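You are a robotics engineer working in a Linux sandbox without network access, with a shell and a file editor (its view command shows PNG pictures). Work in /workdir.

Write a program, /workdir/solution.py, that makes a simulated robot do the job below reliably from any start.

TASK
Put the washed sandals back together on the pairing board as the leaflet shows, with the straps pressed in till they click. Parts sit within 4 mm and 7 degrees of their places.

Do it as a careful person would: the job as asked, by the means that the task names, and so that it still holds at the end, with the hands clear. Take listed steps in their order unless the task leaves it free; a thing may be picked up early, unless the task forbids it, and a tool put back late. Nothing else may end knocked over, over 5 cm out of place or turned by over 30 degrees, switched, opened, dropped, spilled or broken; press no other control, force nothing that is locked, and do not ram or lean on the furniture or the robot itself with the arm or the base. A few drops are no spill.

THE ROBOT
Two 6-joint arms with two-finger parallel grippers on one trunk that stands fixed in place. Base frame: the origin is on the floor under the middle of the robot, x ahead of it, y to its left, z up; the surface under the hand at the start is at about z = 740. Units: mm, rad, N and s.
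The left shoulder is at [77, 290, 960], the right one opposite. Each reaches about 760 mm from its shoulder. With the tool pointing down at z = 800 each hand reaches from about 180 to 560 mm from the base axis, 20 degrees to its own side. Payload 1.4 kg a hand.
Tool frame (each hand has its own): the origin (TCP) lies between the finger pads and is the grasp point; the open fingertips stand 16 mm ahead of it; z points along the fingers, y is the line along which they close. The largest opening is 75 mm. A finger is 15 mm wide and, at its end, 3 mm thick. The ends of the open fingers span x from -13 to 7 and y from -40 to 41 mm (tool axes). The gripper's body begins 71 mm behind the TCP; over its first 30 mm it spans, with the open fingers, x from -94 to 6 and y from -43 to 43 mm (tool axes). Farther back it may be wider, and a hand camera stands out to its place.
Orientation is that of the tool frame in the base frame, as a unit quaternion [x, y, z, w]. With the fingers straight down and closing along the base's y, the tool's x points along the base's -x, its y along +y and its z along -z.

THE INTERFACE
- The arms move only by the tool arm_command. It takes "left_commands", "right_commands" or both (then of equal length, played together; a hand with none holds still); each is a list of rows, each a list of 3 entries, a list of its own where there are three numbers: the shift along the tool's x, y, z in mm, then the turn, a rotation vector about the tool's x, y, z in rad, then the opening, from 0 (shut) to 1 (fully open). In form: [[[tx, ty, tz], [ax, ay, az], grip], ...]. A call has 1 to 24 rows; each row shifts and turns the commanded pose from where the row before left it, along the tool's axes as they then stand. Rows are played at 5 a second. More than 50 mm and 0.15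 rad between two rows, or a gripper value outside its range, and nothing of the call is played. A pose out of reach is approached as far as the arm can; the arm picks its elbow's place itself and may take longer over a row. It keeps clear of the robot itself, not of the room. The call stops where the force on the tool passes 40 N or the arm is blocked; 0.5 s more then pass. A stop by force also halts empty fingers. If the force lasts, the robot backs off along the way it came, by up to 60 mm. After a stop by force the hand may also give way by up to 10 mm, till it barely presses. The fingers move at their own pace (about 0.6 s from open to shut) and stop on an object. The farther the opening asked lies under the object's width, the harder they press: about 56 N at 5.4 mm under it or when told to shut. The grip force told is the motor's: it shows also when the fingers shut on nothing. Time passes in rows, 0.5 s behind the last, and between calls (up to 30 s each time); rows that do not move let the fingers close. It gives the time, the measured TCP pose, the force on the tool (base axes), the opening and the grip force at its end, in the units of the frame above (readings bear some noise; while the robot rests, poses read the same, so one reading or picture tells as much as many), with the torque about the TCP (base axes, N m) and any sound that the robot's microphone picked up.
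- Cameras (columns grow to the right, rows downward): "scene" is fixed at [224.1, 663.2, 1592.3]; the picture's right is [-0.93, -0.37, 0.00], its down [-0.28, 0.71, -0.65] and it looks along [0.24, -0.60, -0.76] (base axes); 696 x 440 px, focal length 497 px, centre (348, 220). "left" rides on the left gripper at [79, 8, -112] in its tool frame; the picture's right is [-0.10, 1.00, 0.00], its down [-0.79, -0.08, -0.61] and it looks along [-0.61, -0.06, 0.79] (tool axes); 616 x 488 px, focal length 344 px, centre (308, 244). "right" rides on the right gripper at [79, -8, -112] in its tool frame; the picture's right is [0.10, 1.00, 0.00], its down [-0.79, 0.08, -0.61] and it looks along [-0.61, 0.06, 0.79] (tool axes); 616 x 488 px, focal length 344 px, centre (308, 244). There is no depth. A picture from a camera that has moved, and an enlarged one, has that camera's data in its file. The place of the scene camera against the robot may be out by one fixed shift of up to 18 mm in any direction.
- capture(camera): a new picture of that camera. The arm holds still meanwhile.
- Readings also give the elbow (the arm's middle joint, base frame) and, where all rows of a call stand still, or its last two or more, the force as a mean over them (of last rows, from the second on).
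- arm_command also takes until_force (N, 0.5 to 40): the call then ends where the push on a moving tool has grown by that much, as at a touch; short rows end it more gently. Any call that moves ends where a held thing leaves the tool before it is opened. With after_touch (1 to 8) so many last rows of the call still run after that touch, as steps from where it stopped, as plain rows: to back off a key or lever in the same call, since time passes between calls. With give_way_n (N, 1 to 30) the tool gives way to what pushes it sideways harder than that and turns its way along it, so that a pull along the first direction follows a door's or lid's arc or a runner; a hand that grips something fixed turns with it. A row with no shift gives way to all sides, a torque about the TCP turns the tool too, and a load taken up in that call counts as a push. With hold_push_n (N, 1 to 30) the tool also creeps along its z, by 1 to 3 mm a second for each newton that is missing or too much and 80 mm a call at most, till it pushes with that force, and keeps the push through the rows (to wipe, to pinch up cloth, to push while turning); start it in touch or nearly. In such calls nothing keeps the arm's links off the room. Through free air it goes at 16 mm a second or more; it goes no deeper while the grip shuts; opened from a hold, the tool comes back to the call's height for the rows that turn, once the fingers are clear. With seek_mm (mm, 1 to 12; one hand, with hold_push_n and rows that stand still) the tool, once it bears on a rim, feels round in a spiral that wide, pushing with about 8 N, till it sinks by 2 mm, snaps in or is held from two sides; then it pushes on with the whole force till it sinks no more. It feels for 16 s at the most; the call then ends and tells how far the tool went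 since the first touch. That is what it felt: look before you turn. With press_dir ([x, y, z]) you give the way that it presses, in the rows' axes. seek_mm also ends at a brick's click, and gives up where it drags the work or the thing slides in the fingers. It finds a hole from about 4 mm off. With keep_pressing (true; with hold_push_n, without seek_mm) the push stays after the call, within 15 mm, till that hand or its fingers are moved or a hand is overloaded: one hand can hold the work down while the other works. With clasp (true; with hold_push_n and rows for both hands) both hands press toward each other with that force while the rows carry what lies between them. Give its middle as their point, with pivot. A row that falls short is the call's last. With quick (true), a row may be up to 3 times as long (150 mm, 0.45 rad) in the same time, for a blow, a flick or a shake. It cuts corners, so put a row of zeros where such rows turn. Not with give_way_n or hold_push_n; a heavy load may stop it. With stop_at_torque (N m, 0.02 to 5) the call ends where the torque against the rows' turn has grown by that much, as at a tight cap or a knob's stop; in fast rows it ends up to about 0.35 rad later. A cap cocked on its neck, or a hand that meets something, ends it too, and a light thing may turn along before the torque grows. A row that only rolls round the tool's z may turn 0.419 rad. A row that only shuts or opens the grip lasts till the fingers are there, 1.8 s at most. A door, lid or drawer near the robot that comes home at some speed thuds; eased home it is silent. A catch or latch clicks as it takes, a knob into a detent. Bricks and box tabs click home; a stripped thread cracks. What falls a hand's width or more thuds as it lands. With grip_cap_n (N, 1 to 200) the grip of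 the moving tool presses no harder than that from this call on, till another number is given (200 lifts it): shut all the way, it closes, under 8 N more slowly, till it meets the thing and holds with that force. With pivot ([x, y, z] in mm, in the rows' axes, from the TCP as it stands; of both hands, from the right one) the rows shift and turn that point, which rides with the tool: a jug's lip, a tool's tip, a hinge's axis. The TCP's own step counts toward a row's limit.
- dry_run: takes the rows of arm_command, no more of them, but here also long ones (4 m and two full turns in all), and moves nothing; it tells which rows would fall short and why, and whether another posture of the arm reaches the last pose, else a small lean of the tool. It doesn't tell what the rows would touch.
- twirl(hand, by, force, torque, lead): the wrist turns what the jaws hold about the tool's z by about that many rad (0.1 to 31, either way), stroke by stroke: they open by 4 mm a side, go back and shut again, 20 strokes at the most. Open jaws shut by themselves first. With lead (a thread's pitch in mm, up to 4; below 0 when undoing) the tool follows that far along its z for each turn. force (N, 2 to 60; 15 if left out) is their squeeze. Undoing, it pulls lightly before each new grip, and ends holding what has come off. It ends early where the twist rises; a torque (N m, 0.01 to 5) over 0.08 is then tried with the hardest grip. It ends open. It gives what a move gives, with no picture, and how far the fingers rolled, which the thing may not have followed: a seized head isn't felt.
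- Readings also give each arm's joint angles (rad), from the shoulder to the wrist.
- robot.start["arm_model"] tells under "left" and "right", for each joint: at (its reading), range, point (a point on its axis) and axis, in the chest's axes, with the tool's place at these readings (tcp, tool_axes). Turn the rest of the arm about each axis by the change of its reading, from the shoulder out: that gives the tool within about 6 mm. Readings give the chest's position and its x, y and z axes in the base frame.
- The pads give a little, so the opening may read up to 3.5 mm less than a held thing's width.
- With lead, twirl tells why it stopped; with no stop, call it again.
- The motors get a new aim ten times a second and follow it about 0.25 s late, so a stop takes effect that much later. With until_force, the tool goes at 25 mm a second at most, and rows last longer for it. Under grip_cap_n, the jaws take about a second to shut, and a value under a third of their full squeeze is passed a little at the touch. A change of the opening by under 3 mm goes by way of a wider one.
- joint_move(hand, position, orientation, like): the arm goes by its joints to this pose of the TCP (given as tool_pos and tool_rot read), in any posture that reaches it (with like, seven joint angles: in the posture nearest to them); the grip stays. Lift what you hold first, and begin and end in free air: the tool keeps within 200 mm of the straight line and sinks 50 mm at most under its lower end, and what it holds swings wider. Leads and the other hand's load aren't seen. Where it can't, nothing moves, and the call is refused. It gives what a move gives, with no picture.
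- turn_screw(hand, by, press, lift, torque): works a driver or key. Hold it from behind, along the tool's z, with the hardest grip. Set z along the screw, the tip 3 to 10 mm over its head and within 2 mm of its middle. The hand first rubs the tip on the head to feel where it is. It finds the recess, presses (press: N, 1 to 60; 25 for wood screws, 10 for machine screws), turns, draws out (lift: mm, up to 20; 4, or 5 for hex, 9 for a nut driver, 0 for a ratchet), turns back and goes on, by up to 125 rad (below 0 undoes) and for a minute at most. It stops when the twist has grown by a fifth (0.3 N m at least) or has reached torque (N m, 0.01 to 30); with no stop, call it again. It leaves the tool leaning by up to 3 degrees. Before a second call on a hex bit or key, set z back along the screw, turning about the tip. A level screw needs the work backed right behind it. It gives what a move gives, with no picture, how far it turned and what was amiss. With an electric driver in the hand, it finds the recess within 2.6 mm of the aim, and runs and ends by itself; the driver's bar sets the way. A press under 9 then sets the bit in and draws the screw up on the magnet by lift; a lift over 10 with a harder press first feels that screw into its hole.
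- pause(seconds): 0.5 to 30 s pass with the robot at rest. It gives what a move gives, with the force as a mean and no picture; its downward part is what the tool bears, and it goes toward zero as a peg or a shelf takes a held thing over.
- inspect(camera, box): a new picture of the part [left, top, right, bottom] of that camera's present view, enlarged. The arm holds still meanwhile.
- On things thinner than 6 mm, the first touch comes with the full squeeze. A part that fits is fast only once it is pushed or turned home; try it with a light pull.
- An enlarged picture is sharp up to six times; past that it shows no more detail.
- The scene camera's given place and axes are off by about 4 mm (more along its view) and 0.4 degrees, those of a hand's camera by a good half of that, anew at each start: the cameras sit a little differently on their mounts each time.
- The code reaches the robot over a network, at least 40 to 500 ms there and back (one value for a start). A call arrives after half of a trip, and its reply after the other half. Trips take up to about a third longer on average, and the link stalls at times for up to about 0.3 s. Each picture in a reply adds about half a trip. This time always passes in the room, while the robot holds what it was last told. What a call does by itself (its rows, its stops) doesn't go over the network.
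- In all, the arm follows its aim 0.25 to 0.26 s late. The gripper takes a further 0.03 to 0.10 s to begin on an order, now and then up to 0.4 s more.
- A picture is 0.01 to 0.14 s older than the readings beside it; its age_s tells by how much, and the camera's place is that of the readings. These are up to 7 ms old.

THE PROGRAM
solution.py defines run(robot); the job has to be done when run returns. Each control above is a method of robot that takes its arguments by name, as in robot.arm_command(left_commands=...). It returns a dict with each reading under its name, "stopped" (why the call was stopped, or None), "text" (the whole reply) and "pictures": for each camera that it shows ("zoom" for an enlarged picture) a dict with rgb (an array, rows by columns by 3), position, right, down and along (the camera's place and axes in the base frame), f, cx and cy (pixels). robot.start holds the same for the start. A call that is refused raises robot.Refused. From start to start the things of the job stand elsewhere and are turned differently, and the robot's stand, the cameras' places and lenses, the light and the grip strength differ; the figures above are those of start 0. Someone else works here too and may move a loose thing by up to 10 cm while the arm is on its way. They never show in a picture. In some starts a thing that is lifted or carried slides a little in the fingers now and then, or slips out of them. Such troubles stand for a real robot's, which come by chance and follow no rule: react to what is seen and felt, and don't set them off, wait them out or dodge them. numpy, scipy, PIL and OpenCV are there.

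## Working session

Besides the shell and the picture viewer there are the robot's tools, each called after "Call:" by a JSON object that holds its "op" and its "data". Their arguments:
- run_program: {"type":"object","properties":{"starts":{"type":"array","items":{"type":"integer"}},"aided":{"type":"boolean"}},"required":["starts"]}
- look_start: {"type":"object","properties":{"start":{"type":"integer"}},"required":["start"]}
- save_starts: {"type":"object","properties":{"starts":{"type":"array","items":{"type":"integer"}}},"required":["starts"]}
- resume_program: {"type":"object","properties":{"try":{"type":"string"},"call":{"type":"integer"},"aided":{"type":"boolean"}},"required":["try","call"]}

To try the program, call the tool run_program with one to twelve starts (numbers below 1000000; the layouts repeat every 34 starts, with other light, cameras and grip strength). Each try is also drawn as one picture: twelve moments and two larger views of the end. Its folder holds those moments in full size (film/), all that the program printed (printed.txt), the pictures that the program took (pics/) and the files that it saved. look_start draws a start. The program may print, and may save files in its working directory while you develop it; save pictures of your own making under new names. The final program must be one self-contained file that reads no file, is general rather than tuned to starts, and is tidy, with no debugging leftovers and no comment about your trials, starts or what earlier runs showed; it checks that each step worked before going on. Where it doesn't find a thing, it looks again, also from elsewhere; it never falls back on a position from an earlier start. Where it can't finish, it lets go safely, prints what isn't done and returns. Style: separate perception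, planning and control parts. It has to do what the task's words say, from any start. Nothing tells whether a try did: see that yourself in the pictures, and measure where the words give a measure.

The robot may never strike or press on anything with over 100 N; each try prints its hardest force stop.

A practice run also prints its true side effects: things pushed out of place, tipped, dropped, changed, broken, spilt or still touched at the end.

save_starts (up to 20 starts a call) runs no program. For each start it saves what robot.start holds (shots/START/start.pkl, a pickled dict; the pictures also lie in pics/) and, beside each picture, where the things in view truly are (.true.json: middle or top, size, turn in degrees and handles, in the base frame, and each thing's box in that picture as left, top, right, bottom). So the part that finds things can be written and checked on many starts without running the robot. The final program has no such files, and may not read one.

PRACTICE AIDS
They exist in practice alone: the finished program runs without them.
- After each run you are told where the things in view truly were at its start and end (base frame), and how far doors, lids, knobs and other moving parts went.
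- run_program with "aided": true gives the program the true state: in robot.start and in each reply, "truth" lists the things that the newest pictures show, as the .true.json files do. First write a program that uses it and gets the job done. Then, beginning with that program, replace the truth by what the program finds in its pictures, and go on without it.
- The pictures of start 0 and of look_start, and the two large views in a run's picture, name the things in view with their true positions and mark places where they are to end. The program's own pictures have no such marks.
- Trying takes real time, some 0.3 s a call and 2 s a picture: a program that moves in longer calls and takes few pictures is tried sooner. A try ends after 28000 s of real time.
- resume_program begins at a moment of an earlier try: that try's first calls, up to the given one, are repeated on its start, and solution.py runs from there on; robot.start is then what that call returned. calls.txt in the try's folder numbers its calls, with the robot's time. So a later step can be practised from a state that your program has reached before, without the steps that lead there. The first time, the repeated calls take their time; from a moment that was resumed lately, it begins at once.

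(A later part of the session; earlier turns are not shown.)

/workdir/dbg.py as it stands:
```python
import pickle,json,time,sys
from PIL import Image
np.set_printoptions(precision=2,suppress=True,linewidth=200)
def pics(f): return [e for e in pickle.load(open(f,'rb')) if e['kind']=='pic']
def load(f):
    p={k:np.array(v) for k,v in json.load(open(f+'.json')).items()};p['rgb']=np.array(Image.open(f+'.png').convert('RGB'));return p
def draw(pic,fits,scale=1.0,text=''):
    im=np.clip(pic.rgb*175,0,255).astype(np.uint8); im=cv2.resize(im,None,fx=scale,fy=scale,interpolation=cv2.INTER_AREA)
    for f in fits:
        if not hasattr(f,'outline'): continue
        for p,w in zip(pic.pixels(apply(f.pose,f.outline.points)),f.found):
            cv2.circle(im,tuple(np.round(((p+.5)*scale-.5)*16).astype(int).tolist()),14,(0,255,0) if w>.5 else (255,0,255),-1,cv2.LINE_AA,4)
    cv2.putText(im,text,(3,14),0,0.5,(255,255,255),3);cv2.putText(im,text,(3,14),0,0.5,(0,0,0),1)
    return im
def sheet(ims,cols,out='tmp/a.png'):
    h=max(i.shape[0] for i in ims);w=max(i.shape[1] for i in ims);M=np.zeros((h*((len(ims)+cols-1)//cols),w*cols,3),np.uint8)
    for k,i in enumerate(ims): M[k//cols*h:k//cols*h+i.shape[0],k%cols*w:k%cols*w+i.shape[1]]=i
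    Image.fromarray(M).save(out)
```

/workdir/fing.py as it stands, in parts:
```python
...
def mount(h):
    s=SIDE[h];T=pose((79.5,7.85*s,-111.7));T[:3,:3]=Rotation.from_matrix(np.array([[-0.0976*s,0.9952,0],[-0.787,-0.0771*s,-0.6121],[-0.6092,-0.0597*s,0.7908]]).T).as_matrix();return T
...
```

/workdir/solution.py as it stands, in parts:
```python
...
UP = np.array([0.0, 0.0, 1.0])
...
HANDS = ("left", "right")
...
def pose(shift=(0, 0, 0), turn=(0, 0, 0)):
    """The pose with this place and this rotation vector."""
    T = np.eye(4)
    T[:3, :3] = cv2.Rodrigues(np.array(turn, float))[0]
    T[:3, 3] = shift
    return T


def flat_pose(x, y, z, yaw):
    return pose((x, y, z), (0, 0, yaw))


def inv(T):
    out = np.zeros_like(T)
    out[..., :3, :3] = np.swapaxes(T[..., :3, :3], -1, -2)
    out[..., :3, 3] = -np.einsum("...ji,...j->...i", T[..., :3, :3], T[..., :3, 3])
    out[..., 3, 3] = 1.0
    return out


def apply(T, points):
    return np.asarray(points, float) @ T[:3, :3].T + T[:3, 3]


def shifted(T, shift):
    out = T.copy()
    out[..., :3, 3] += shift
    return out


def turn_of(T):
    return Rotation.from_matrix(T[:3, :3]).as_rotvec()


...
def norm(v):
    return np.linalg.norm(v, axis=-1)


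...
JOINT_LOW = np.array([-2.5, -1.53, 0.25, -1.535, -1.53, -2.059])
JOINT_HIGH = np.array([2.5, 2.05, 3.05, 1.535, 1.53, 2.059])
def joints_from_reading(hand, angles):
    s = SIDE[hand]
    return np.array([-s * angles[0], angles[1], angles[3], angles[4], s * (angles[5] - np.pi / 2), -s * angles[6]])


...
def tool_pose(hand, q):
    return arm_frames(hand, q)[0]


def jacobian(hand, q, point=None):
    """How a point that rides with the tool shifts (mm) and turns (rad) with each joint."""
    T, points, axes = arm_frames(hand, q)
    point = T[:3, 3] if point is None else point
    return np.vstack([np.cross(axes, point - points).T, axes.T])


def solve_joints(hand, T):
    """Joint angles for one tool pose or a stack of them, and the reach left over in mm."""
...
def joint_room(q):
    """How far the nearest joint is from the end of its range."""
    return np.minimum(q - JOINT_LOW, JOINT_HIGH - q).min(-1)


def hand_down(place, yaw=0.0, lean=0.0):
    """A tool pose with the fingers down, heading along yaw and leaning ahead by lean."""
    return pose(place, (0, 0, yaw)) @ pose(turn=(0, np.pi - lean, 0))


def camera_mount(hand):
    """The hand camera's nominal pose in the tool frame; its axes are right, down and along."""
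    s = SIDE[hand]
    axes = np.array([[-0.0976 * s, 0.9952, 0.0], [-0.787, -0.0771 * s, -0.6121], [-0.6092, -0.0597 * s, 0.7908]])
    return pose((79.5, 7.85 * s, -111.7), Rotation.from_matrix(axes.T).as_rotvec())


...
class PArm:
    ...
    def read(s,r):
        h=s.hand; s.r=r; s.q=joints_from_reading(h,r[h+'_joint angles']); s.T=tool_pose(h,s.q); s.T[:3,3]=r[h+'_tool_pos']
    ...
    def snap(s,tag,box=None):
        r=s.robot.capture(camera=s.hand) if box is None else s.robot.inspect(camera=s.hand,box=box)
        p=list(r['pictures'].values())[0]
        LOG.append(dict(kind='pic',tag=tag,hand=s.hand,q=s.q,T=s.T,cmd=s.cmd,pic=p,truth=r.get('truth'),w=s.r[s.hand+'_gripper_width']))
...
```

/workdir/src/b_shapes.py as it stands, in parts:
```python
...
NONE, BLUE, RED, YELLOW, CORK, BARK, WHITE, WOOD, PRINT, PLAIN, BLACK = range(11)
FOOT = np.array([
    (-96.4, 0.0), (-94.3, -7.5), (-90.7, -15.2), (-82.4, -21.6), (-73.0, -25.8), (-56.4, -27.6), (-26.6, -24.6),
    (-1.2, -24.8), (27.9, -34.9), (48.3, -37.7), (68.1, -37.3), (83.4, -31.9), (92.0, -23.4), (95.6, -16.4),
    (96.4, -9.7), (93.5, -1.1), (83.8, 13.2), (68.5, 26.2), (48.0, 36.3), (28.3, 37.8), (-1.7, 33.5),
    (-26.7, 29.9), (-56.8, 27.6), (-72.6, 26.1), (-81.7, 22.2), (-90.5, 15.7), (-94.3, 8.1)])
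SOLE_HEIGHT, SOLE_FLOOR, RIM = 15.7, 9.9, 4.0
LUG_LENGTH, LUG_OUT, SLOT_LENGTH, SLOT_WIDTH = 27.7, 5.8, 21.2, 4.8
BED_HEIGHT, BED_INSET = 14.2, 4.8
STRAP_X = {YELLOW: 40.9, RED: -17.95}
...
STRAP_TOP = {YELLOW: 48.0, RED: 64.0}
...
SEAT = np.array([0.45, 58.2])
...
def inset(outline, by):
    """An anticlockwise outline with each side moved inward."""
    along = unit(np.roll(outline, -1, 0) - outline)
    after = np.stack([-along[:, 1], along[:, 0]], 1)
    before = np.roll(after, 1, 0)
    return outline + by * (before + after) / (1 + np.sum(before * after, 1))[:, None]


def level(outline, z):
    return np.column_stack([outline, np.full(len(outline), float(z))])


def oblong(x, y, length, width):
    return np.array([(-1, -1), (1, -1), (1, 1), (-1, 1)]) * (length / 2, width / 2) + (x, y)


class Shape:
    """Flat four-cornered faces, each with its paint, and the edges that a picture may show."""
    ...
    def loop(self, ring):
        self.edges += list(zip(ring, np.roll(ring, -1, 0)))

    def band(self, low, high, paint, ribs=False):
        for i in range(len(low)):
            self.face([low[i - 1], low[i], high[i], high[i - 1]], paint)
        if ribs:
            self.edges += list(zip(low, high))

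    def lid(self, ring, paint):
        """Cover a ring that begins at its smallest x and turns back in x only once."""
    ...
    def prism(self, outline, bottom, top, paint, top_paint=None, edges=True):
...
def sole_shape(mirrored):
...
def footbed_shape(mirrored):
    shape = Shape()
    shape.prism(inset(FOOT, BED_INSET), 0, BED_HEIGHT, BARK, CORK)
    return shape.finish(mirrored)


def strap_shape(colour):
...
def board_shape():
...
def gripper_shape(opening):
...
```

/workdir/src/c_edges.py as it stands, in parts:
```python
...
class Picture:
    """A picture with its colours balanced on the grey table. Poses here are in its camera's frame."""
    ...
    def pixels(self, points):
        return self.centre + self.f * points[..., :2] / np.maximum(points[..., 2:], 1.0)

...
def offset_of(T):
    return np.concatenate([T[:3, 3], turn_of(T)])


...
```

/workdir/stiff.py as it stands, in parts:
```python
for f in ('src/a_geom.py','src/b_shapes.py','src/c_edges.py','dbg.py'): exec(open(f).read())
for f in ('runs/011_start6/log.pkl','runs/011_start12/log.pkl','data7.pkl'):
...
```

```bash
cd /workdir && python3 - <<'EOF'
s=open('src/b_shapes.py').read()
s=s.replace("BED_HEIGHT, BED_INSET = 14.2, 4.8","BED_HEIGHT, BED_INSET, BED_TOP_INSET = 14.2, 4.8, 5.6")
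s=s.replace("""    shape = Shape()
    shape.prism(inset(FOOT, BED_INSET), 0, BED_HEIGHT, BARK, CORK)
""","""    shape, low, high = Shape(), level(inset(FOOT, BED_INSET), 0), level(inset(FOOT, BED_TOP_INSET), BED_HEIGHT)
    shape.band(low, high, BARK)
    shape.lid(high, CORK)
    shape.loop(low)
    shape.loop(high)
""")
open('src/b_shapes.py','w').write(s)
EOF
cat > src/e_world.py <<'EOF'
# ======================================================================================
# Perception: where everything is. One Kalman filter holds the things' poses and what the
# joint readings are out by, which is partly lasting and partly changes with the posture.
# ======================================================================================

LASTING_ERROR, CHANGING_ERROR = 0.03, 0.005
FIT_ERROR = np.array([0.15, 0.15, 0.15, 0.002, 0.002, 0.002])
RESTING = np.array([1.0, 1.0, 0.0, 0.0, 0.0, 0.012])
FREE = np.array([1.0, 1.0, 1.0, 0.02, 0.02, 0.02])


def carried(T):
    """What a small shift and turn of a frame do to the frame that lies at T in it."""
    out = np.zeros((6, 6))
    out[:3, :3] = out[3:, 3:] = T[:3, :3].T
    out[:3, 3:] = T[:3, :3].T @ np.cross(T[:3, 3], np.eye(3))
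    return out


class Thing:
    """A thing of the job. Its pose counts from its carrier: a hand, another thing or, with none, the base."""

    def __init__(self, name, kind, block):
        self.name, self.kind, self.block = name, kind, block
        self.pose, self.carrier = None, None


class World:
    def __init__(self, kinds):
        self.arm_block = {"left": slice(0, 12), "right": slice(12, 24)}
        self.things = [Thing(name, kind, slice(24 + 6 * i, 30 + 6 * i)) for i, (name, kind) in enumerate(kinds)]
        self.errors = np.zeros(24)
        spreads = np.tile(np.repeat([LASTING_ERROR, CHANGING_ERROR], 6), 2)
        self.covariance = np.diag(np.pad(spreads, (0, 6 * len(kinds))) ** 2)
        self.mount = {hand: camera_mount(hand) for hand in HANDS}
        self.joints, self.opening = {}, {}

    def note_reading(self, hand, joints, opening):
        way = norm(joints - self.joints.get(hand, joints))
        kept = np.exp(-way / 0.8) * (1 - 0.15 * min(1.0, way / 0.01))
        rows = np.arange(24)[self.arm_block[hand]][6:]
        self.errors[rows] *= kept
        self.covariance[rows] *= kept
        self.covariance[:, rows] *= kept
        self.covariance[rows, rows] += (1 - kept ** 2) * CHANGING_ERROR ** 2
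        self.joints[hand], self.opening[hand] = joints, opening

    def joint_errors(self, hand):
        return self.errors[self.arm_block[hand]].reshape(2, 6).sum(0)

    def joints_for(self, hand, T):
        """The readings at which the tool truly has this pose."""
        return solve_joints(hand, T)[0] - self.joint_errors(hand)

    def tool_at(self, hand, joints):
        return tool_pose(hand, joints + self.joint_errors(hand))

    def pose_of(self, item):
        if item is None:
            return np.eye(4)
        if item in HANDS:
            return self.tool_at(item, self.joints[item])
        return self.pose_of(item.carrier) @ item.pose

    def camera(self, hand):
        return self.pose_of(hand) @ self.mount[hand]

    def known(self):
        return [thing for thing in self.things if thing.pose is not None]

    def put(self, thing, T, spread, carrier=None):
        """Begin anew with a thing at this pose of the base frame."""
        thing.pose, thing.carrier = inv(self.pose_of(carrier)) @ T, carrier
        self.covariance[thing.block] = self.covariance[:, thing.block] = 0
        self.loosen(thing, spread)

    def loosen(self, thing, spread):
        """Allow for a shift and turn of this size along the base's axes."""
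        axes = np.kron(np.eye(2), self.pose_of(thing)[:3, :3])
        self.covariance[thing.block, thing.block] += axes.T @ np.diag(np.square(spread)) @ axes

    def slopes(self, item, T):
        """How a pose that rides on a thing or a hand changes with the filter's state."""
        out = np.zeros((6, len(self.covariance)))
        while item is not None and item not in HANDS:
            out[:, item.block] = carried(inv(self.pose_of(item)) @ T)
            item = item.carrier
        if item is not None:
            moves = jacobian(item, self.joints[item] + self.joint_errors(item), T[:3, 3])
            out[:, self.arm_block[item]] = np.tile(np.kron(np.eye(2), T[:3, :3].T) @ moves, 2)
        return out

    def bodies(self, hand, without=()):
        """The known things and both grippers, as this hand's camera has them."""
        to_camera = inv(self.camera(hand))
        items = [(thing.kind.shape, thing) for thing in self.known() if thing not in without]
        items += [(gripper_shape(self.opening[h]), h) for h in HANDS]
        return [(shape, to_camera @ self.pose_of(item)) for shape, item in items]

    def fit(self, hand, picture, thing, start=None):
        """Lay a thing's shape onto a picture, searching as far as its place is in doubt."""
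        T = self.pose_of(thing)
        guess = inv(self.camera(hand)) @ T
        slopes = self.slopes(thing, T) - self.slopes(hand, T)
        doubt = slopes @ self.covariance @ slopes.T + np.diag(FIT_ERROR ** 2)
        spreads = np.sqrt(np.diag(doubt))
        wide = 3 * (spreads[:3].max() + 40 * spreads[3:].max()) * picture.f / norm(guess[:3, 3])
        reaches = [reach for reach in (60, 30, 14) if reach < 2 * wide] + [7, 4, 4]
        fit = Fit(picture, [(thing.kind.shape, np.eye(4))], guess, doubt, self.bodies(hand, [thing]), reaches, start)
        fit.guess, fit.slopes, fit.doubt = guess, slopes, doubt
        return fit

    def learn(self, fit):
        pull = fit.sharpness @ offset_of(inv(fit.guess) @ fit.pose) + fit.pull
        gain = self.covariance @ fit.slopes.T @ np.linalg.inv(np.eye(6) + fit.sharpness @ fit.doubt)
        step = gain @ pull
        self.covariance -= gain @ fit.sharpness @ fit.slopes @ self.covariance
        self.covariance = (self.covariance + self.covariance.T) / 2
        self.errors += step[:24]
        for thing in self.known():
            thing.pose = thing.pose @ pose(*step[thing.block].reshape(2, 3))

    def observe(self, hand, picture, thing):
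        """Learn from a picture where a thing is. False if it is not about where it should be."""
        fit = self.fit(hand, picture, thing)
        good = fit.share > 0.6 and fit.count >= 20
        if good:
            self.learn(fit)
        return good

    def find_mount(self, hand, picture):
        """Find how the camera sits on its hand, from the fingers in its picture."""
        to_tool = carried(inv(camera_mount(hand)))
        doubt = to_tool @ np.diag([1.8, 1.8, 3.2, 0.003, 0.003, 0.003]) ** 2 @ to_tool.T
        fit = Fit(picture, [(gripper_shape(self.opening[hand]), np.eye(4))], inv(camera_mount(hand)), doubt, [], (20, 8, 4))
        if fit.share > 0.4:
            self.mount[hand] = inv(fit.pose)
        return fit.share


EOF
cat > src/g_arm.py <<'EOF'
# ======================================================================================
# Control: one soft arm. Each joint trails its aim by its friction, so the aims lead by
# that much; how much is learnt from every move.
# ======================================================================================

STIFFNESS = np.array([80.0, 80.0, 80.0, 10.0, 10.0, 10.0]) * 1000
JOINT_LEVERS = np.array([480.0, 480.0, 350.0, 270.0, 250.0, 250.0])


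def paced(corners, pace):
    """Joint angles row by row through these corners, at up to `pace` mm a row, easing in and out."""
    corners = np.array(corners)
    marks = np.concatenate([[0], np.cumsum(np.abs(np.diff(corners, axis=0) * JOINT_LEVERS).max(1) + 1e-6)])
    left, step = [0.0], 2.0
    while left[-1] + step < marks[-1]:
        left.append(left[-1] + step)
        step = min(pace, 1.7 * step, 8.0 + 0.45 * (marks[-1] - left[-1]))
    return np.column_stack([np.interp(marks[-1] - np.array(left[::-1]), marks, column) for column in corners.T])


class Arm:
    def __init__(self, robot, world, hand):
        self.robot, self.world, self.hand = robot, world, hand
        self.drag, self.sag = np.array([6.0, 22.0, 20.0, 14.0, 10.0, 9.0]) / 1000, np.zeros(6)
        self.take(robot.start)
        self.aim, self.grip = self.joints, min(1.0, self.opening / FULL_OPENING)

    def take(self, reply):
        """Keep a reply's readings. The tool's place is read more finely than the joints and sharpens them."""
        joints = joints_from_reading(self.hand, reply[self.hand + "_joint angles"])
        moves = jacobian(self.hand, joints)[:3]
        gap = reply[self.hand + "_tool_pos"] - tool_pose(self.hand, joints)[:3, 3]
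        self.joints = joints + moves.T @ np.linalg.solve(moves @ moves.T + 200.0 ** 2 * np.eye(3), gap)
        self.opening, self.reply = reply[self.hand + "_gripper_width"], reply
        self.world.note_reading(self.hand, self.joints, self.opening)

    def reset_aim(self):
        """Make the aim known again, at the place where the arm is."""
        T = tool_pose(self.hand, self.joints)
        self.aim = self.joints
        try:
            self.take(self.robot.joint_move(hand=self.hand, position=T[:3, 3].tolist(),
                                            orientation=Rotation.from_matrix(T[:3, :3]).as_quat().tolist(),
                                            like=list(self.reply[self.hand + "_joint angles"])))
        except self.robot.Refused:
            pass

    def play(self, aims, **options):
        """Send these aims, a row each or more. Gives what was heard and told meanwhile."""
        rows, told = [], ""
        for aim in aims:
            whole = inv(tool_pose(self.hand, self.aim)) @ tool_pose(self.hand, aim)
            parts = 1 + int(max(norm(whole[:3, 3]) / 46, norm(turn_of(whole)) / 0.14))
            poses = [tool_pose(self.hand, q) for q in np.linspace(self.aim, aim, parts + 1)]
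            steps = [inv(a) @ b for a, b in zip(poses, poses[1:])]
            rows += [[step[:3, 3].tolist(), turn_of(step).tolist(), self.grip] for step in steps]
            self.aim = aim
        for first in range(0, len(rows), 24):
            self.take(self.robot.arm_command(**{self.hand + "_commands": rows[first:first + 24]}, **options))
            told += self.reply["text"]
            if self.reply["stopped"]:
                reason = self.reply["stopped"]
                self.reset_aim()
                raise Mishap(f"the {self.hand} arm was stopped: {reason}")
        return told

    def follow(self, path, still=5):
        """Make the readings follow a path, row by row, and come to rest."""
        aims, last, sense, run = [self.aim], self.joints, np.zeros(6), np.zeros(6)
        for joints in path:
            step = joints - last
            moving = (np.abs(step) > 0.001) | (step * sense > 0)
            run = np.where(moving, np.abs(step) + run * (step * sense > 0), run)
            sense, last = np.where(moving, np.sign(step), sense), np.where(moving, joints, last)
            aims.append(np.where(moving, joints + self.sag + sense * self.drag, aims[-1]).clip(JOINT_LOW, JOINT_HIGH))
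        self.play(aims[1:] + aims[-1:] * still)
        return sense * (run > 0.012)

    def move(self, *corners, pace=40.0, still=4):
        """Go through free air, and learn from what is left over at the end."""
        self.learn(self.follow(paced((self.joints,) + corners, pace), still))

    def learn(self, sense):
        surprise = np.clip(self.aim - self.joints - self.sag - sense * self.drag, -0.02, 0.02) * np.abs(sense)
        self.sag += 0.25 * surprise
        self.drag = np.clip(self.drag + 0.2 * sense * surprise, 0, 0.05)

    def come_down(self, T, height=16.0):
        """Arrive at a tool pose from above, each joint always from the same side, so that its play repeats."""
        goal, above = self.world.joints_for(self.hand, np.array([T, shifted(T, height * UP)]))
        aside = above - np.array([0.016, 0.0, 0.015 * np.sign(goal[2] - above[2]), 0.0, -0.025, 0.025])
        path = [aside, aside, aside, (aside + above) / 2, above, *paced([above, goal], 10.0)]
        self.learn(self.follow(path, still=6))

    def set_fingers(self, opening, rows=1, **options):
        self.grip = float(np.clip(opening / FULL_OPENING, 0, 1))
        self.play([self.aim] * rows, **options)


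EOF
cat > src/x_base.py <<'EOF'
import pickle,time
from PIL import Image
np.set_printoptions(precision=1,suppress=True,linewidth=200)
FULL_OPENING=75.0
class Mishap(Exception): pass
class Kind:
    def __init__(s,shape): s.shape=shape
def deg(T): return offset_of(T)*[1,1,1,57.3,57.3,57.3]
N=[0]
def draw(pic,fits,text=''):
    im=np.ascontiguousarray(np.clip(pic.rgb*175,0,255).astype(np.uint8))
    for f in fits:
        if not hasattr(f,'outline'): continue
        for p,w in zip(pic.pixels(apply(f.pose,f.outline.points)),f.found):
            cv2.circle(im,tuple(np.round(p*16).astype(int).tolist()),14,(0,255,0) if w>.5 else (255,0,255),-1,cv2.LINE_AA,4)
    cv2.putText(im,text,(3,14),0,0.5,(255,255,255),3);cv2.putText(im,text,(3,14),0,0.5,(0,0,0),1)
    N[0]+=1;Image.fromarray(im).save('v%03d.jpg'%N[0],quality=90)
class X:
    def __init__(s,robot):
        s.robot=robot
        s.w=w=World([('board',Kind(board_shape())),('SL',Kind(sole_shape(False))),('SR',Kind(sole_shape(True))),('BL',Kind(footbed_shape(False))),('BR',Kind(footbed_shape(True))),('Y1',Kind(strap_shape(YELLOW))),('Y2',Kind(strap_shape(YELLOW))),('R1',Kind(strap_shape(RED))),('R2',Kind(strap_shape(RED)))])
        s.t={t.name:t for t in w.things};s.a={h:Arm(robot,w,h) for h in HANDS};s.grey={}
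        for h in HANDS:
            p=Picture(robot.start['pictures'][h]);s.grey[h]=p.grey;print('mount',w.find_mount(h,p),deg(inv(camera_mount(h))@w.mount[h]));s.a[h].reset_aim()
    def look(s,h,names,box=None,text=''):
        r=s.robot.capture(camera=h) if box is None else s.robot.inspect(camera=h,box=box)
        pic=Picture(list(r['pictures'].values())[0],s.grey[h]);fits=[]
        for n in names:
            f=s.w.fit(h,pic,s.t[n]);fits.append(f);text+=' %s %.2f/%d'%(n,f.share,f.count)
            if f.share>.5 and f.count>=20: s.w.learn(f)
        draw(pic,fits,text);print(N[0],text,[deg(inv(f.guess)@f.pose) for f in fits][0])
    def go(s,h,*Ts,**k):
        for T in Ts:
            q,r=solve_joints(h,T)
            if r<3 or joint_room(q)<.04: print('UNREACHABLE',q,r)
        s.a[h].move(*[s.w.joints_for(h,T) for T in Ts],**k)
    def pick(s,h,n,G,width,ctx=()):
        w,a,t=s.w,s.a[h],s.t[n];a.grip=1.0
        s.go(h,shifted(w.pose_of(t)@G,100*UP));s.look(h,[n,*ctx])
        s.go(h,shifted(w.pose_of(t)@G,35*UP));s.look(h,[n])
        s.go(h,w.pose_of(t)@G,pace=10);s.look(h,[n]);print(' at grasp',deg(inv(w.pose_of(t)@G)@w.pose_of(h)))
        a.set_fingers(0,3);print(' width',a.opening,a.reply[h+'_grip_force'])
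        w.put(t,w.pose_of(t),FREE*1.5,h)
        s.go(h,shifted(w.pose_of(h),80*UP),pace=20);s.look(h,[n]);print(' in hand',deg(G@t.pose))
    def hover(s,h,n,base,rel,tries,tol,box=None):
        w,a,t=s.w,s.a[h],s.t[n]
        for i in range(tries):
            T=w.pose_of(s.t[base])@rel@inv(t.pose)
            a.come_down(T);e0=deg(inv(w.pose_of(s.t[base])@rel)@w.pose_of(t));w.loosen(t,FREE*.2)
            s.look(h,[base,n],box);e=deg(inv(w.pose_of(s.t[base])@rel)@w.pose_of(t));print(' hover read',e0,'seen',e)
            if abs(e[:2]).max()<tol: break
def flat_grasp(x,y,yaw,top,depth,lean):
    T=hand_down((0,0,0),yaw,lean);tip=apply(T,[(6.4,0,15),(-6.5,0,15)]);c=apply(T,(0,0,11))
    T[:3,3]=(x-c[0],y-c[1],top-depth-tip[:,2].min());return T
def strap_grasp(top,yaw,lean):
    T=hand_down((0,0,0),yaw,lean);T[:3,3]=(0,0,top-4)-apply(T,(-2,0,3));return T
EOF
cat > src/x_run.py <<'EOF'
def run(robot):
    x=X(robot);w=x.w;rad=np.radians;h='left';a=x.a[h]
    for n,p in dict(SL=(449,226,-16),BR=(367,426,88),R1=(503,405,-121),Y1=(285,121,-18),Y2=(293,-14,-13),SR=(401,-201,-168),BL=(451,-341,167)).items(): w.put(x.t[n],flat_pose(p[0],p[1],740,rad(p[2])),RESTING*2)
    w.put(x.t['board'],flat_pose(455,-5,751.8,0),RESTING*5)
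    x.go('right',hand_down((300,-420,950),-.5,0.2))
    x.go(h,hand_down((380,120,980),-.4,0.1));x.look(h,['board','SL'])
    G=flat_grasp(-48,.7,rad(4),15.7,9,0.1)
    x.pick(h,'SL',G,55)
    seat=flat_pose(*SEAT,0,0);t=x.t['SL'];B=x.t['board']
    x.go(h,shifted(w.pose_of(B)@seat@inv(t.pose),70*UP));x.look(h,['board','SL'])
    x.hover(h,'SL','board',shifted(seat,13*UP),3,.8)
    a.follow(paced([a.joints,w.joints_for(h,shifted(w.pose_of(h),-14*UP))],6));w.loosen(t,FREE*.5);x.look(h,['board','SL']);print('down',deg(inv(w.pose_of(B)@seat)@w.pose_of(t)))
    w.put(t,w.pose_of(t),FREE);a.set_fingers(70,2)
    x.go(h,shifted(w.pose_of(h),90*UP));x.look(h,['board','SL']);print('placed',deg(inv(w.pose_of(B)@seat)@w.pose_of(t)))
    S=t
    for n,c in (('Y1',YELLOW),):
        t=x.t[n];x.pick(h,n,strap_grasp(STRAP_TOP[c],-np.pi/2,0.0),27.6)
        seat=flat_pose(STRAP_X[c],0,SOLE_HEIGHT,0)
        x.go(h,shifted(w.pose_of(S)@seat@inv(t.pose),50*UP));x.look(h,['SL',n,'board'])
        x.hover(h,n,'SL',shifted(seat,8*UP),1,.8)
        J=jacobian(h,a.joints,w.pose_of(t)[:3,3])[:3,1];d=J/-J[2];print('dir',d*100)
        box=[158,40,458,278]
        x.hover(h,n,'SL',shifted(seat,-2.5*d),8,.45,box)
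        q=a.joints.copy();e=np.eye(6)[1]/-J[2]
        def state(tag):
            r=deg(inv(w.pose_of(S)@seat)@w.pose_of(t));w.loosen(t,FREE*.4);w.loosen(S,RESTING*.5);x.look(h,['SL',n],box,tag);print(tag,'read',r,'seen',deg(inv(w.pose_of(S)@seat)@w.pose_of(t)),a.reply.get(h+'_mean force'),a.reply[h+'_ft_torque'],(a.aim-a.joints)*1e3)
        a.follow([q+e*z for z in (2,4,6,8)]);state('in')
        a.follow(paced([a.joints,w.joints_for(h,shifted(w.pose_of(h),-10*UP))],4));state('in2')
        base=a.aim.copy();J=jacobian(h,a.joints)[:3]
        for F in (5,10,15,20,28):
            dq=J.T@[0,0,-F]/STIFFNESS;told=a.play(list(np.linspace(a.aim,base+dq,4))+[base+dq]*4);state('F%d'%F)
            print([l for l in told.split('\n') if not l.startswith(('left','right','chest','clock'))])
        a.play(list(np.linspace(a.aim,base,6)));state('off')
        w.put(t,w.pose_of(t),FREE,S);a.set_fingers(50,2)
        x.go(h,shifted(w.pose_of(h),60*UP));state('free')
EOF
cat src/[abceg]_*.py src/x_base.py src/x_run.py > solution.py; python3 -m pyflakes solution.py 2>&1 | head
```

```text
python3.13: No module named pyflakes
```

Call:
{"op": "run_program", "data": {"starts": [6], "aided": true}}

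```text
start 6: the program ran to its end; ended at 169 s after 77 calls; force stops 0; side effects: none; picture: runs/012_start6/film.png
truly, at the start (base frame, mm): left sandal sole middle [449.0, 226.0, 748.0], turned -16.0 degrees; left cork footbed middle [451.0, -341.0, 747.0], turned 167.0 degrees; right sandal sole middle [401.0, -201.0, 748.0], turned -168.0 degrees; right cork footbed middle [367.0, 426.0, 747.0], turned 88.0 degrees; yellow toe strap middle [285.0, 121.0, 764.0], turned 162.0 degrees; red instep strap middle [503.0, 405.0, 772.0], turned -121.0 degrees; yellow toe strap middle [293.0, -14.0, 764.0], turned 167.0 degrees; red instep strap middle [667.0, -353.0, 772.0], turned 172.0 degrees; leaflet middle [669.0, -5.0, 883.0], turned -89.0 degrees
truly, at the end (base frame, mm): left sandal sole middle [449.0, 56.0, 764.0], turned -1.0 degrees; left cork footbed middle [451.0, -341.0, 747.0], turned 167.0 degrees; right sandal sole middle [401.0, -201.0, 748.0], turned -168.0 degrees; right cork footbed middle [367.0, 426.0, 747.0], turned 88.0 degrees; yellow toe strap middle [491.0, 56.0, 784.0], turned 179.0 degrees; red instep strap middle [503.0, 405.0, 772.0], turned -121.0 degrees; yellow toe strap middle [293.0, -14.0, 764.0], turned 167.0 degrees; red instep strap middle [667.0, -353.0, 772.0], turned 172.0 degrees; leaflet middle [669.0, -5.0, 883.0], turned -89.0 degrees; steel sieve middle [345.0, -635.0, 748.0], turned -90.0 degrees; wooden draining board middle [490.0, -635.0, 748.0], turned -90.0 degrees; blue roller brush middle [523.0, -635.0, 771.0], turned -90.0 degrees; leaflet middle [668.0, -640.0, 883.0], turned -90.0 degrees
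   0.1]
23  SL 0.94/389 Y1 0.65/83 [ 0.9 -1.8  0.2 -0.1 -0.2 -0.1]
 hover read [  0.6  -0.7 -10.4  -0.6  -0.6  -0. ] seen [ -0.3   0.8 -10.7  -0.9  -0.3   0.1]
24  SL 0.92/390 Y1 0.64/77 [-0.8 -0.1  0.3  0.3  0.1 -0.2]
 hover read [ -1.1   0.6 -10.4  -0.5  -0.3  -0.1] seen [ -0.3   1.  -10.9  -1.3  -0.4   0. ]
25  SL 0.95/363 Y1 0.70/85 [-4.2 -0.1 -0.6  0.8  0.8 -0.3]
 hover read [ -3.9   0.7 -12.1  -0.3  -0.2  -0.4] seen [  0.    1.  -10.9  -1.4  -0.5   0.1]
26 in SL 0.94/353 Y1 0.71/75 [-2.3  0.5 -0.5  0.4  0.9  0. ]
in read [-1.   1.  -9.7 -1.2 -0.2 -0. ] seen [ 0.8  0.1 -8.1 -0.9 -0.   0.1] [-0.95, 0.13, 3.54] [-0.07, 0.07, 0.05] [   5.7   86.6 -107.8   61.9   -2.     1.2]
27 in2 SL 0.89/376 Y1 0.75/82 [-2.5  0.7  0.9  0.3  0.6 -0.2]
in2 read [-1.8  0.6 -7.6 -0.9  0.2 -0.1] seen [ 0.4 -0.1 -7.8 -1.4  0.   0. ] [3.06, -2.81, 2.85] [-0.09, 0.04, 0.05] [ 4.7  6.8 16.3  8.  -0.3 -0.8]
28 F5 SL 0.94/363 Y1 0.73/84 [-2.7 -0.2 -0.5  0.1  0.6 -0.2]
F5 read [-2.2 -0.4 -8.8 -1.5  0.3 -0.1] seen [ 0.4 -0.1 -7.8 -1.7 -0.1  0.1] [2.08, -1.11, 7.14] [-0.04, 0.23, 0.04] [  5.1  57.7 -17.   20.1 -16.3  -0.3]
[]
29 F10 SL 0.93/358 Y1 0.73/84 [-1.3 -0.8 -0.7 -0.   0.4 -0. ]
F10 read [-0.9 -0.9 -8.8 -1.7  0.2  0.1] seen [ 0.4 -0.1 -7.9 -1.7 -0.1  0.1] [1.68, -1.54, 11.63] [-0.16, 0.14, 0.03] [  5.2  76.5  14.9  -2.5 -33.5   2.1]
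[]
30 F15 SL 0.94/359 Y1 0.72/84 [-1.2 -0.1 -0.9 -0.   0.4 -0. ]
F15 read [-0.8 -0.2 -9.1 -1.7  0.2  0.1] seen [ 0.4 -0.1 -7.9 -1.7 -0.1  0.1] [2.31, -1.68, 16.55] [-0.22, 0.13, 0.04] [  4.8 102.5  31.7 -19.7 -50.8   2.4]
[]
31 F20 SL 0.93/342 Y1 0.74/86 [-2.2 -0.4 -1.2 -0.2  0.5 -0.1]
F20 read [-1.7 -0.4 -9.5 -1.7  0.3  0. ] seen [ 0.4 -0.1 -8.1 -1.8 -0.   0.1] [0.34, 0.18, 20.04] [-0.29, -0.25, -0.02] [  5.4 134.5  35.4 -28.8 -68.8   2.9]
[]
32 F28 SL 0.95/313 Y1 0.75/85 [-3.1  0.4 -3.  -0.2  0.9 -0.1]
F28 read [ -2.8   0.4 -11.7  -1.5   0.8   0.1] seen [ 0.3 -0.1 -8.2 -1.8 -0.   0.1] [-2.18, 1.41, 26.64] [-0.29, -0.13, -0.06] [  4.9 160.2  88.1 -72.8 -97.7   3.6]
[]
33 off SL 0.87/359 Y1 0.74/84 [ 0.2  1.5  6.3 -0.2 -0.2 -0.1]
off read [ 0.5  1.5 -1.4 -1.6 -0.2 -0. ] seen [ 0.2 -0.  -7.7 -1.6  0.1 -0. ] None [-0.08, -0.14, -0.01] [ 3.6  3.4 21.8  1.5  1.  -0.8]
UNREACHABLE [-0.6  1.3  0.2  1.6  0.1  1. ] -11.065561752621079
34 free SL 0.75/270 Y1 0.84/117 [ 0.9 -1.   3.5 -1.   0.2  0.2]
free read [ 0.2 -0.  -7.7 -1.6  0.1 -0. ] seen [-0.1 -0.1 -9.5 -1.2  0.7 -0.3] [0.67, -0.43, -1.45] [-0.03, -0.03, 0.02] [  1.5 -21.9  -0.1   7.9   1.    1.2]
```

```bash
cd /workdir && head -52 runs/012_start6/printed.txt; cat mont.py; cd runs/012_start6; python3 ../../mont.py ../../tmp/a.png 4 0.65 v003.jpg v004.jpg v005.jpg v007.jpg v009.jpg v011.jpg v014.jpg v015.jpg v018.jpg v020.jpg v031.jpg v034.jpg
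```

```text
mount 0.9903846153846155 [ 0.7 -0.6 -0.5  0.   0.  -0.1]
mount 0.9799999999999999 [ 0.2  3.  -3.1 -0.1 -0.  -0. ]
1  board 0.99/191 SL 0.99/155 [ 2.6 -6.5  2.6 -1.6 -0.5  0.4]
2  SL 0.99/271 [-0.3  3.5  1.2  0.  -0.   0.5]
3  SL 0.99/332 [-0.3  0.5 -1.3 -0.1  0.2  0.1]
4  SL 0.98/303 [-0.1  0.8 -0.5  0.1  0.1  0. ]
 at grasp [ 2.2 -0.2 -1.  -0.1  0.   0.1]
 width 54.5 53.7
5  SL 0.91/183 [-0.   0.4 -0.3 -0.  -0.   0.2]
 in hand [ 2.7  0.2 -0.3 -0.1 -0.1  0.1]
6  board 0.98/167 SL 0.89/176 [-1.  -2.1  2.1 -0.1  0.  -0.6]
7  board 0.85/180 SL 0.89/176 [ 1.1  0.6  0.3 -0.2  0.1  0.1]
 hover read [-0.5 -0.6 -0.3 -0.1  0.1 -0. ] seen [-1.4 -1.2 -0.4  0.   0.  -0.2]
8  board 0.86/180 SL 0.88/176 [-0.4 -0.1  0.  -0.   0.1 -0.1]
 hover read [-1.   1.8 -0.1  0.   0.2  0.1] seen [-0.7  2.  -0.1  0.1  0.1  0.1]
9  board 0.84/183 SL 0.90/179 [ 0.3 -0.   0.2 -0.1  0.   0. ]
 hover read [ 0.2 -1.6  0.2 -0.1  0.  -0. ] seen [-0.1 -1.6  0.1  0.   0.  -0. ]
10  board 0.89/169 SL 0.87/168 [-0.1 -0.3  0.1 -0.   0.  -0. ]
down [-1.1 -0.8  0.4 -0.   0.2  0. ]
11  board 0.97/151 SL 0.96/251 [ 1.3  1.4  2.  -0.1 -0.1  0. ]
placed [-1.2 -1.2  0.7 -0.2  0.1 -0. ]
12  Y1 0.84/46 [-2.3 -5.2  1.3 -0.9 -0.1 -0.4]
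13  Y1 0.92/56 [-0.5 -2.4 -0.1 -0.6  0.  -0. ]
14  Y1 0.86/70 [ 0.3 -0.2  0.3 -0.4  0.   0.3]
 at grasp [ 0.5 -0.9 -0.2  0.2  0.4  0.2]
 width 27.0 54.3
15  Y1 0.84/67 [-1.4 -0.2  0.2 -0.4 -0.5  0. ]
 in hand [ 0.5 -1.3  0.7 -0.8 -0.7  0.2]
UNREACHABLE [-0.6  1.3  0.2  1.6  0.   1. ] -9.347196586293762
16  SL 0.96/275 Y1 0.88/68 board 0.96/157 [ 1.8  2.2  0.4  0.  -0.2  0.1]
17  SL 0.94/295 Y1 0.90/71 [ 2.6 -2.1  5.4 -0.5 -0.6 -0.1]
 hover read [ 2.3 -1.3  5.3 -0.3 -0.6 -0.1] seen [-0.   0.8 -0.4  0.1  0.1  0.1]
dir [ -32.4   20.9 -100. ]
18  SL 0.99/347 Y1 0.78/105 [-1.4  1.4 -4.1  0.4  0.5 -0.1]
 hover read [ 3.5 -0.6  9.7 -0.4 -0.9 -0.1] seen [ 4.7 -1.6 14.6 -0.9 -1.4  0.1]
19  SL 0.89/377 Y1 0.70/80 [-1.5  1.1  2.   0.2  0.5  0. ]
 hover read [-2.   2.5 -9.4  0.4  0.6 -0.1] seen [ -0.5   1.3 -11.   -0.    0.1  -0.1]
20  SL 0.92/372 Y1 0.71/80 [-7.2  3.1  1.7  0.6  1.8  0. ]
 hover read [ -7.2   4.3 -10.7   0.6   1.4  -0.2] seen [ -0.3   1.1 -11.   -0.4   0.1   0. ]
21  SL 0.90/378 Y1 0.62/79 [ 2.6 -3.8  2.7 -0.4 -0.2 -0. ]
 hover read [ 2.5 -2.7 -8.  -0.7 -0.6 -0. ] seen [ -0.    0.7 -10.8  -0.5   0.1   0.1]
22  SL 0.94/388 Y1 0.62/80 [-3.7  0.6  4.7  0.2  0.5 -0.1]
 hover read [-4.1  2.  -6.4  0.1  0.3  0. ] seen [ -0.5   1.2 -10.7  -0.5  -0.3   0.1]
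23  SL 0.94/389 Y1 0.65/83 [ 0.9 -1.8  0.2 -0.1 -0.2 -0.1]
 hover read [  0.6  -0.7 -10.4  -0.6  -0.6  -0. ] seen [ -0.3   0.8 -10.7  -0.9  -0.3   0.1]
24  SL 0.92/390 Y1 0.64/77 [-0.8 -0.1  0.3  0.3  0.1 -0.2]
 hover read [ -1.1   0.6 -10.4  -0.5  -0.3  -0.1] seen [ -0.3   1.  -10.9  -1.3  -0.4   0. ]
25  SL 0.95/363 Y1 0.70/85 [-4.2 -0.1 -0.6  0.8  0.8 -0.3]
 hover read [ -3.9   0.7 -12.1  -0.3  -0.2  -0.4] seen [  0.    1.  -10.9  -1.4  -0.5   0.1]
26 in SL 0.94/353 Y1 0.71/75 [-2.3  0.5 -0.5  0.4  0.9  0. ]
in read [-1.   1.  -9.7 -1.2 -0.2 -0. ] seen [ 0.8  0.1 -8.1 -0.9 -0.   0.1] [-0.95, 0.13, 3.54] [-0.07, 0.07, 0.05] [   5.7   86.6 -107.8   61.9   -2.     1.2]
27 in2 SL 0.89/376 Y1 0.75/82 [-2.5  0.7  0.9  0.3  0.6 -0.2]
import sys
from PIL import Image
def mont(files,out,cols,scale=1.0):
    ims=[Image.open(f).convert('RGB') for f in files]
    ims=[i.resize((int(i.width*scale),int(i.height*scale)),Image.LANCZOS) for i in ims]
    w=max(i.width for i in ims);h=max(i.height for i in ims)
    rows=(len(ims)+cols-1)//cols
    M=Image.new('RGB',(w*cols,h*rows))
    for k,i in enumerate(ims): M.paste(i,((k%cols)*w,(k//cols)*h))
    M.save(out)
if __name__=='__main__':
    mont(sys.argv[4:],sys.argv[1],int(sys.argv[2]),float(sys.argv[3]))
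```

View /workdir/tmp/a.png

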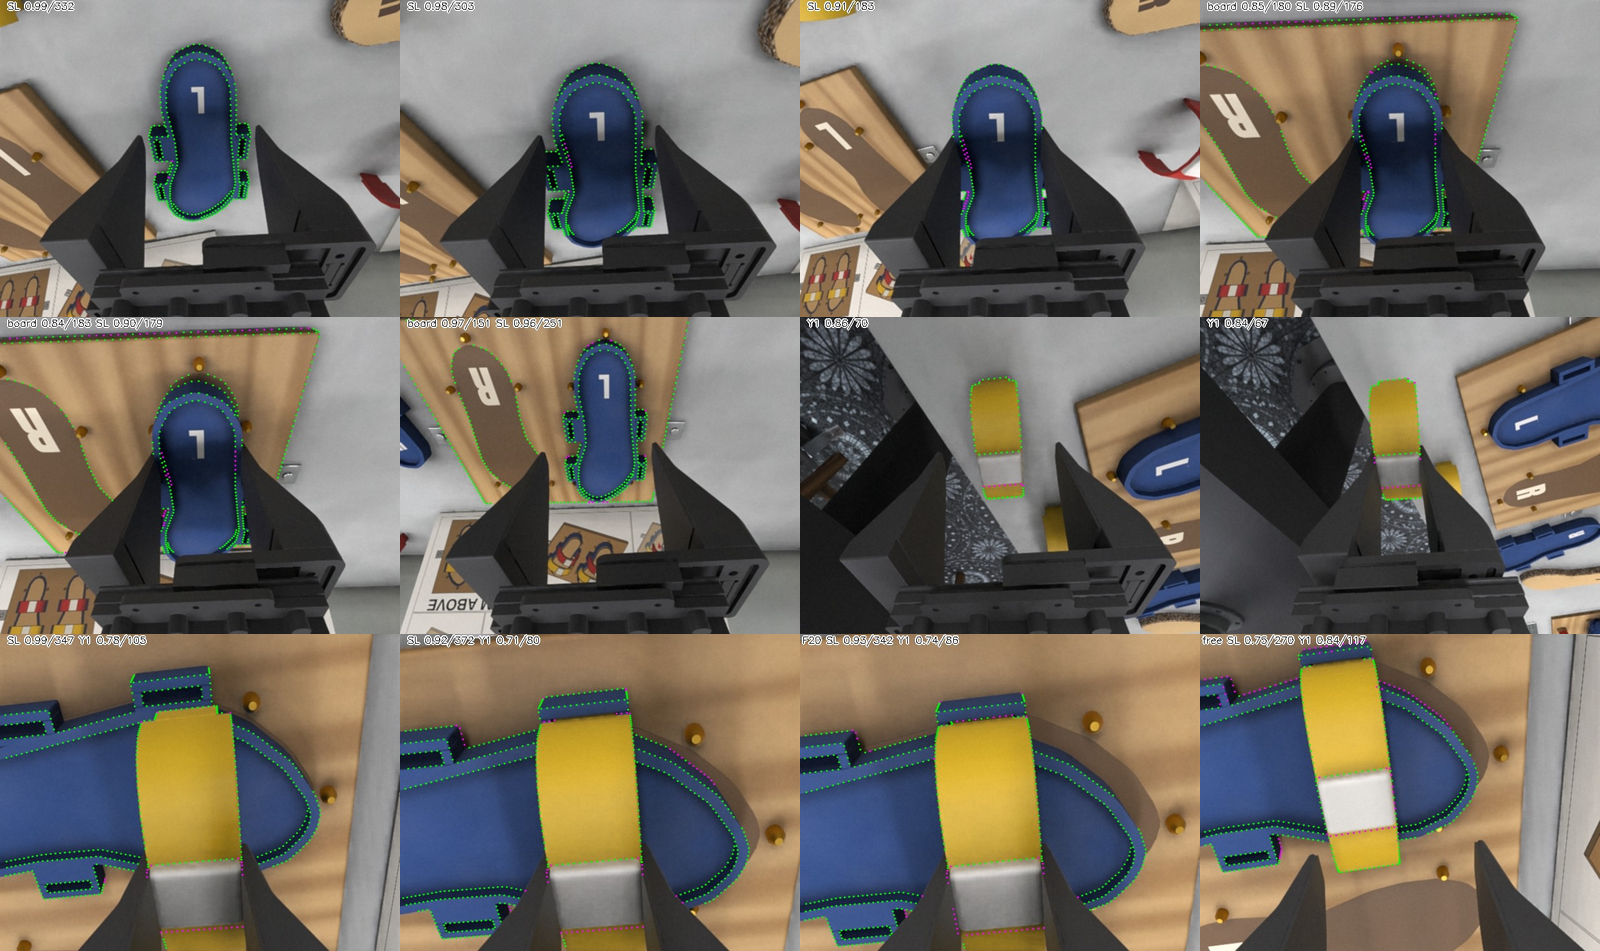

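```bash
cd /workdir
cat > src/x_run.py <<'EOF'
def run(robot):
    x=X(robot);w=x.w;rad=np.radians;h='left';a=x.a[h]
    x.go('right',hand_down((330,-260,950),1.2,0.9))
    q=np.array([-.5,1.0,1.0,0.9,0.1,0.5]);a.move(q)
    for el in (.7,.6,.55,.5,.45,.4,.35,.3):
        q2=np.array([-.5,1.5-el/2,el,1.4-el/2,0.1,0.5]);D=inv(tool_pose(h,a.aim))@tool_pose(h,q2)
        r=robot.dry_run(left_commands=[[D[:3,3].tolist(),turn_of(D).tolist(),1.0]])
        a.move(q2);print(el,r['text'][:90].replace('\n',' '),(a.aim-a.joints)*1e3,[l for l in a.reply['text'].split('\n') if not l.startswith(('left','right','chest','clock'))])
    a.move(q);print((a.aim-a.joints)*1e3)
    L=[]
    for yaw,lean in ((0,0),(-1.57,0),(0.9,0),(0,.5)):
        x.go(h,hand_down((380,120,830),yaw,lean));p=robot.capture(camera='right')['pictures']['right'];L.append((p,inv(w.camera('right'))@w.pose_of(h)))
    pickle.dump(L,open('log.pkl','wb'))
EOF
cat src/[abceg]_*.py src/x_base.py src/x_run.py > solution.py
```

```text
(no output)
```

Call:
{"op": "run_program", "data": {"starts": [0], "aided": true}}

```text
start 0: the program ran to its end; ended at 59 s after 32 calls; force stops 0; side effects: none; picture: runs/013_start0/film.png
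truly, at the start (base frame, mm): left sandal sole middle [432.0, 232.0, 748.0], turned 174.0 degrees; left cork footbed middle [493.0, -397.0, 747.0], turned -46.0 degrees; right sandal sole middle [542.0, -225.0, 748.0], turned 178.0 degrees; right cork footbed middle [485.0, 338.0, 747.0], turned 0.0 degrees; yellow toe strap middle [374.0, 106.0, 764.0], turned 4.0 degrees; red instep strap middle [535.0, 434.0, 772.0], turned -102.0 degrees; yellow toe strap middle [396.0, -42.0, 764.0], turned -131.0 degrees; red instep strap middle [641.0, -433.0, 772.0], turned 150.0 degrees
truly, at the end (base frame, mm): left sandal sole middle [432.0, 232.0, 748.0], turned 174.0 degrees; left cork footbed middle [493.0, -397.0, 747.0], turned -46.0 degrees; right sandal sole middle [542.0, -225.0, 748.0], turned 178.0 degrees; right cork footbed middle [485.0, 338.0, 747.0], turned 0.0 degrees; yellow toe strap middle [374.0, 106.0, 764.0], turned 4.0 degrees; red instep strap middle [535.0, 434.0, 772.0], turned -102.0 degrees; yellow toe strap middle [396.0, -42.0, 764.0], turned -131.0 degrees; red instep strap middle [641.0, -433.0, 772.0], turned 150.0 degrees; leaflet middle [774.0, 9.0, 883.0], turned -90.0 degrees; steel sieve middle [445.0, -635.0, 748.0], turned -90.0 degrees
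mount 1.0 [-2.8 -0.   0.   0.  -0.  -0.1]
mount 0.9807692307692308 [ 0.4 -0.6  2.9  0.   0.1  0.1]
0.7 every row is in reach [  5.4  25.9 -25.2  18.9  12.7  13.8] []
0.6 every row is in reach [  5.2  26.  -21.9  16.1  12.6   7.8] []
0.55 every row is in reach [  5.1  20.  -14.1  13.9  12.6  -9.8] []
0.5 every row is in reach [  4.8  24.3 -23.8  20.2  10.5  -7.8] []
0.45 every row is in reach [ -2.2  32.8 -40.2  29.6  -8.1  -5.7] []
0.4 every row is in reach [ 4.8 -1.  37.  -7.8 10.6  9.9] []
0.35 every row is in reach [ -2.4 -22.1  44.  -20.2  -7.9   9.9] []
0.3 every row is in reach [  3.7  32.9 -33.9  26.5  10.9   7.9] []
[ -3.2 -34.9  -9.7 -16.7  10.5  -5.8]
```

```bash
cd /workdir && cat > grip.py <<'EOF'
for f in ('src/a_geom.py','src/b_shapes.py','src/c_edges.py','dbg.py'): exec(open(f).read())
L=pickle.load(open('runs/013_start0/log.pkl','rb'));ims=[]
boxes=eval(sys.argv[1]) if len(sys.argv)>1 else [(-94,6,-43,43,-101,-71),(67,92,-5,20,-124,-99)]
for p,T in L:
    pic=Picture(p);S=2.4;im=cv2.resize(np.clip((p['rgb']/255.)**.55*255,0,255).astype(np.uint8),None,fx=S,fy=S,interpolation=cv2.INTER_CUBIC)
    E=list(gripper_shape(75).edges)
    for x0,x1,y0,y1,z0,z1 in boxes:
        s=Shape();s.prism(oblong((x0+x1)/2,(y0+y1)/2,x1-x0,y1-y0),z0,z1,1);E+=s.edges
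    for e in E:
        a,b=((pic.pixels(apply(T,e))+.5)*S).astype(int);cv2.line(im,tuple(a.tolist()),tuple(b.tolist()),(0,255,0),1)
    c=(pic.pixels(apply(T,(-10,0,-90)))*S).astype(int);im=cv2.getRectSubPix(im,(640,560),tuple(map(float,c)));ims.append(im[::-1,::-1])
sheet(ims,2)
EOF
python3 grip.py
```

```text
(no output)
```

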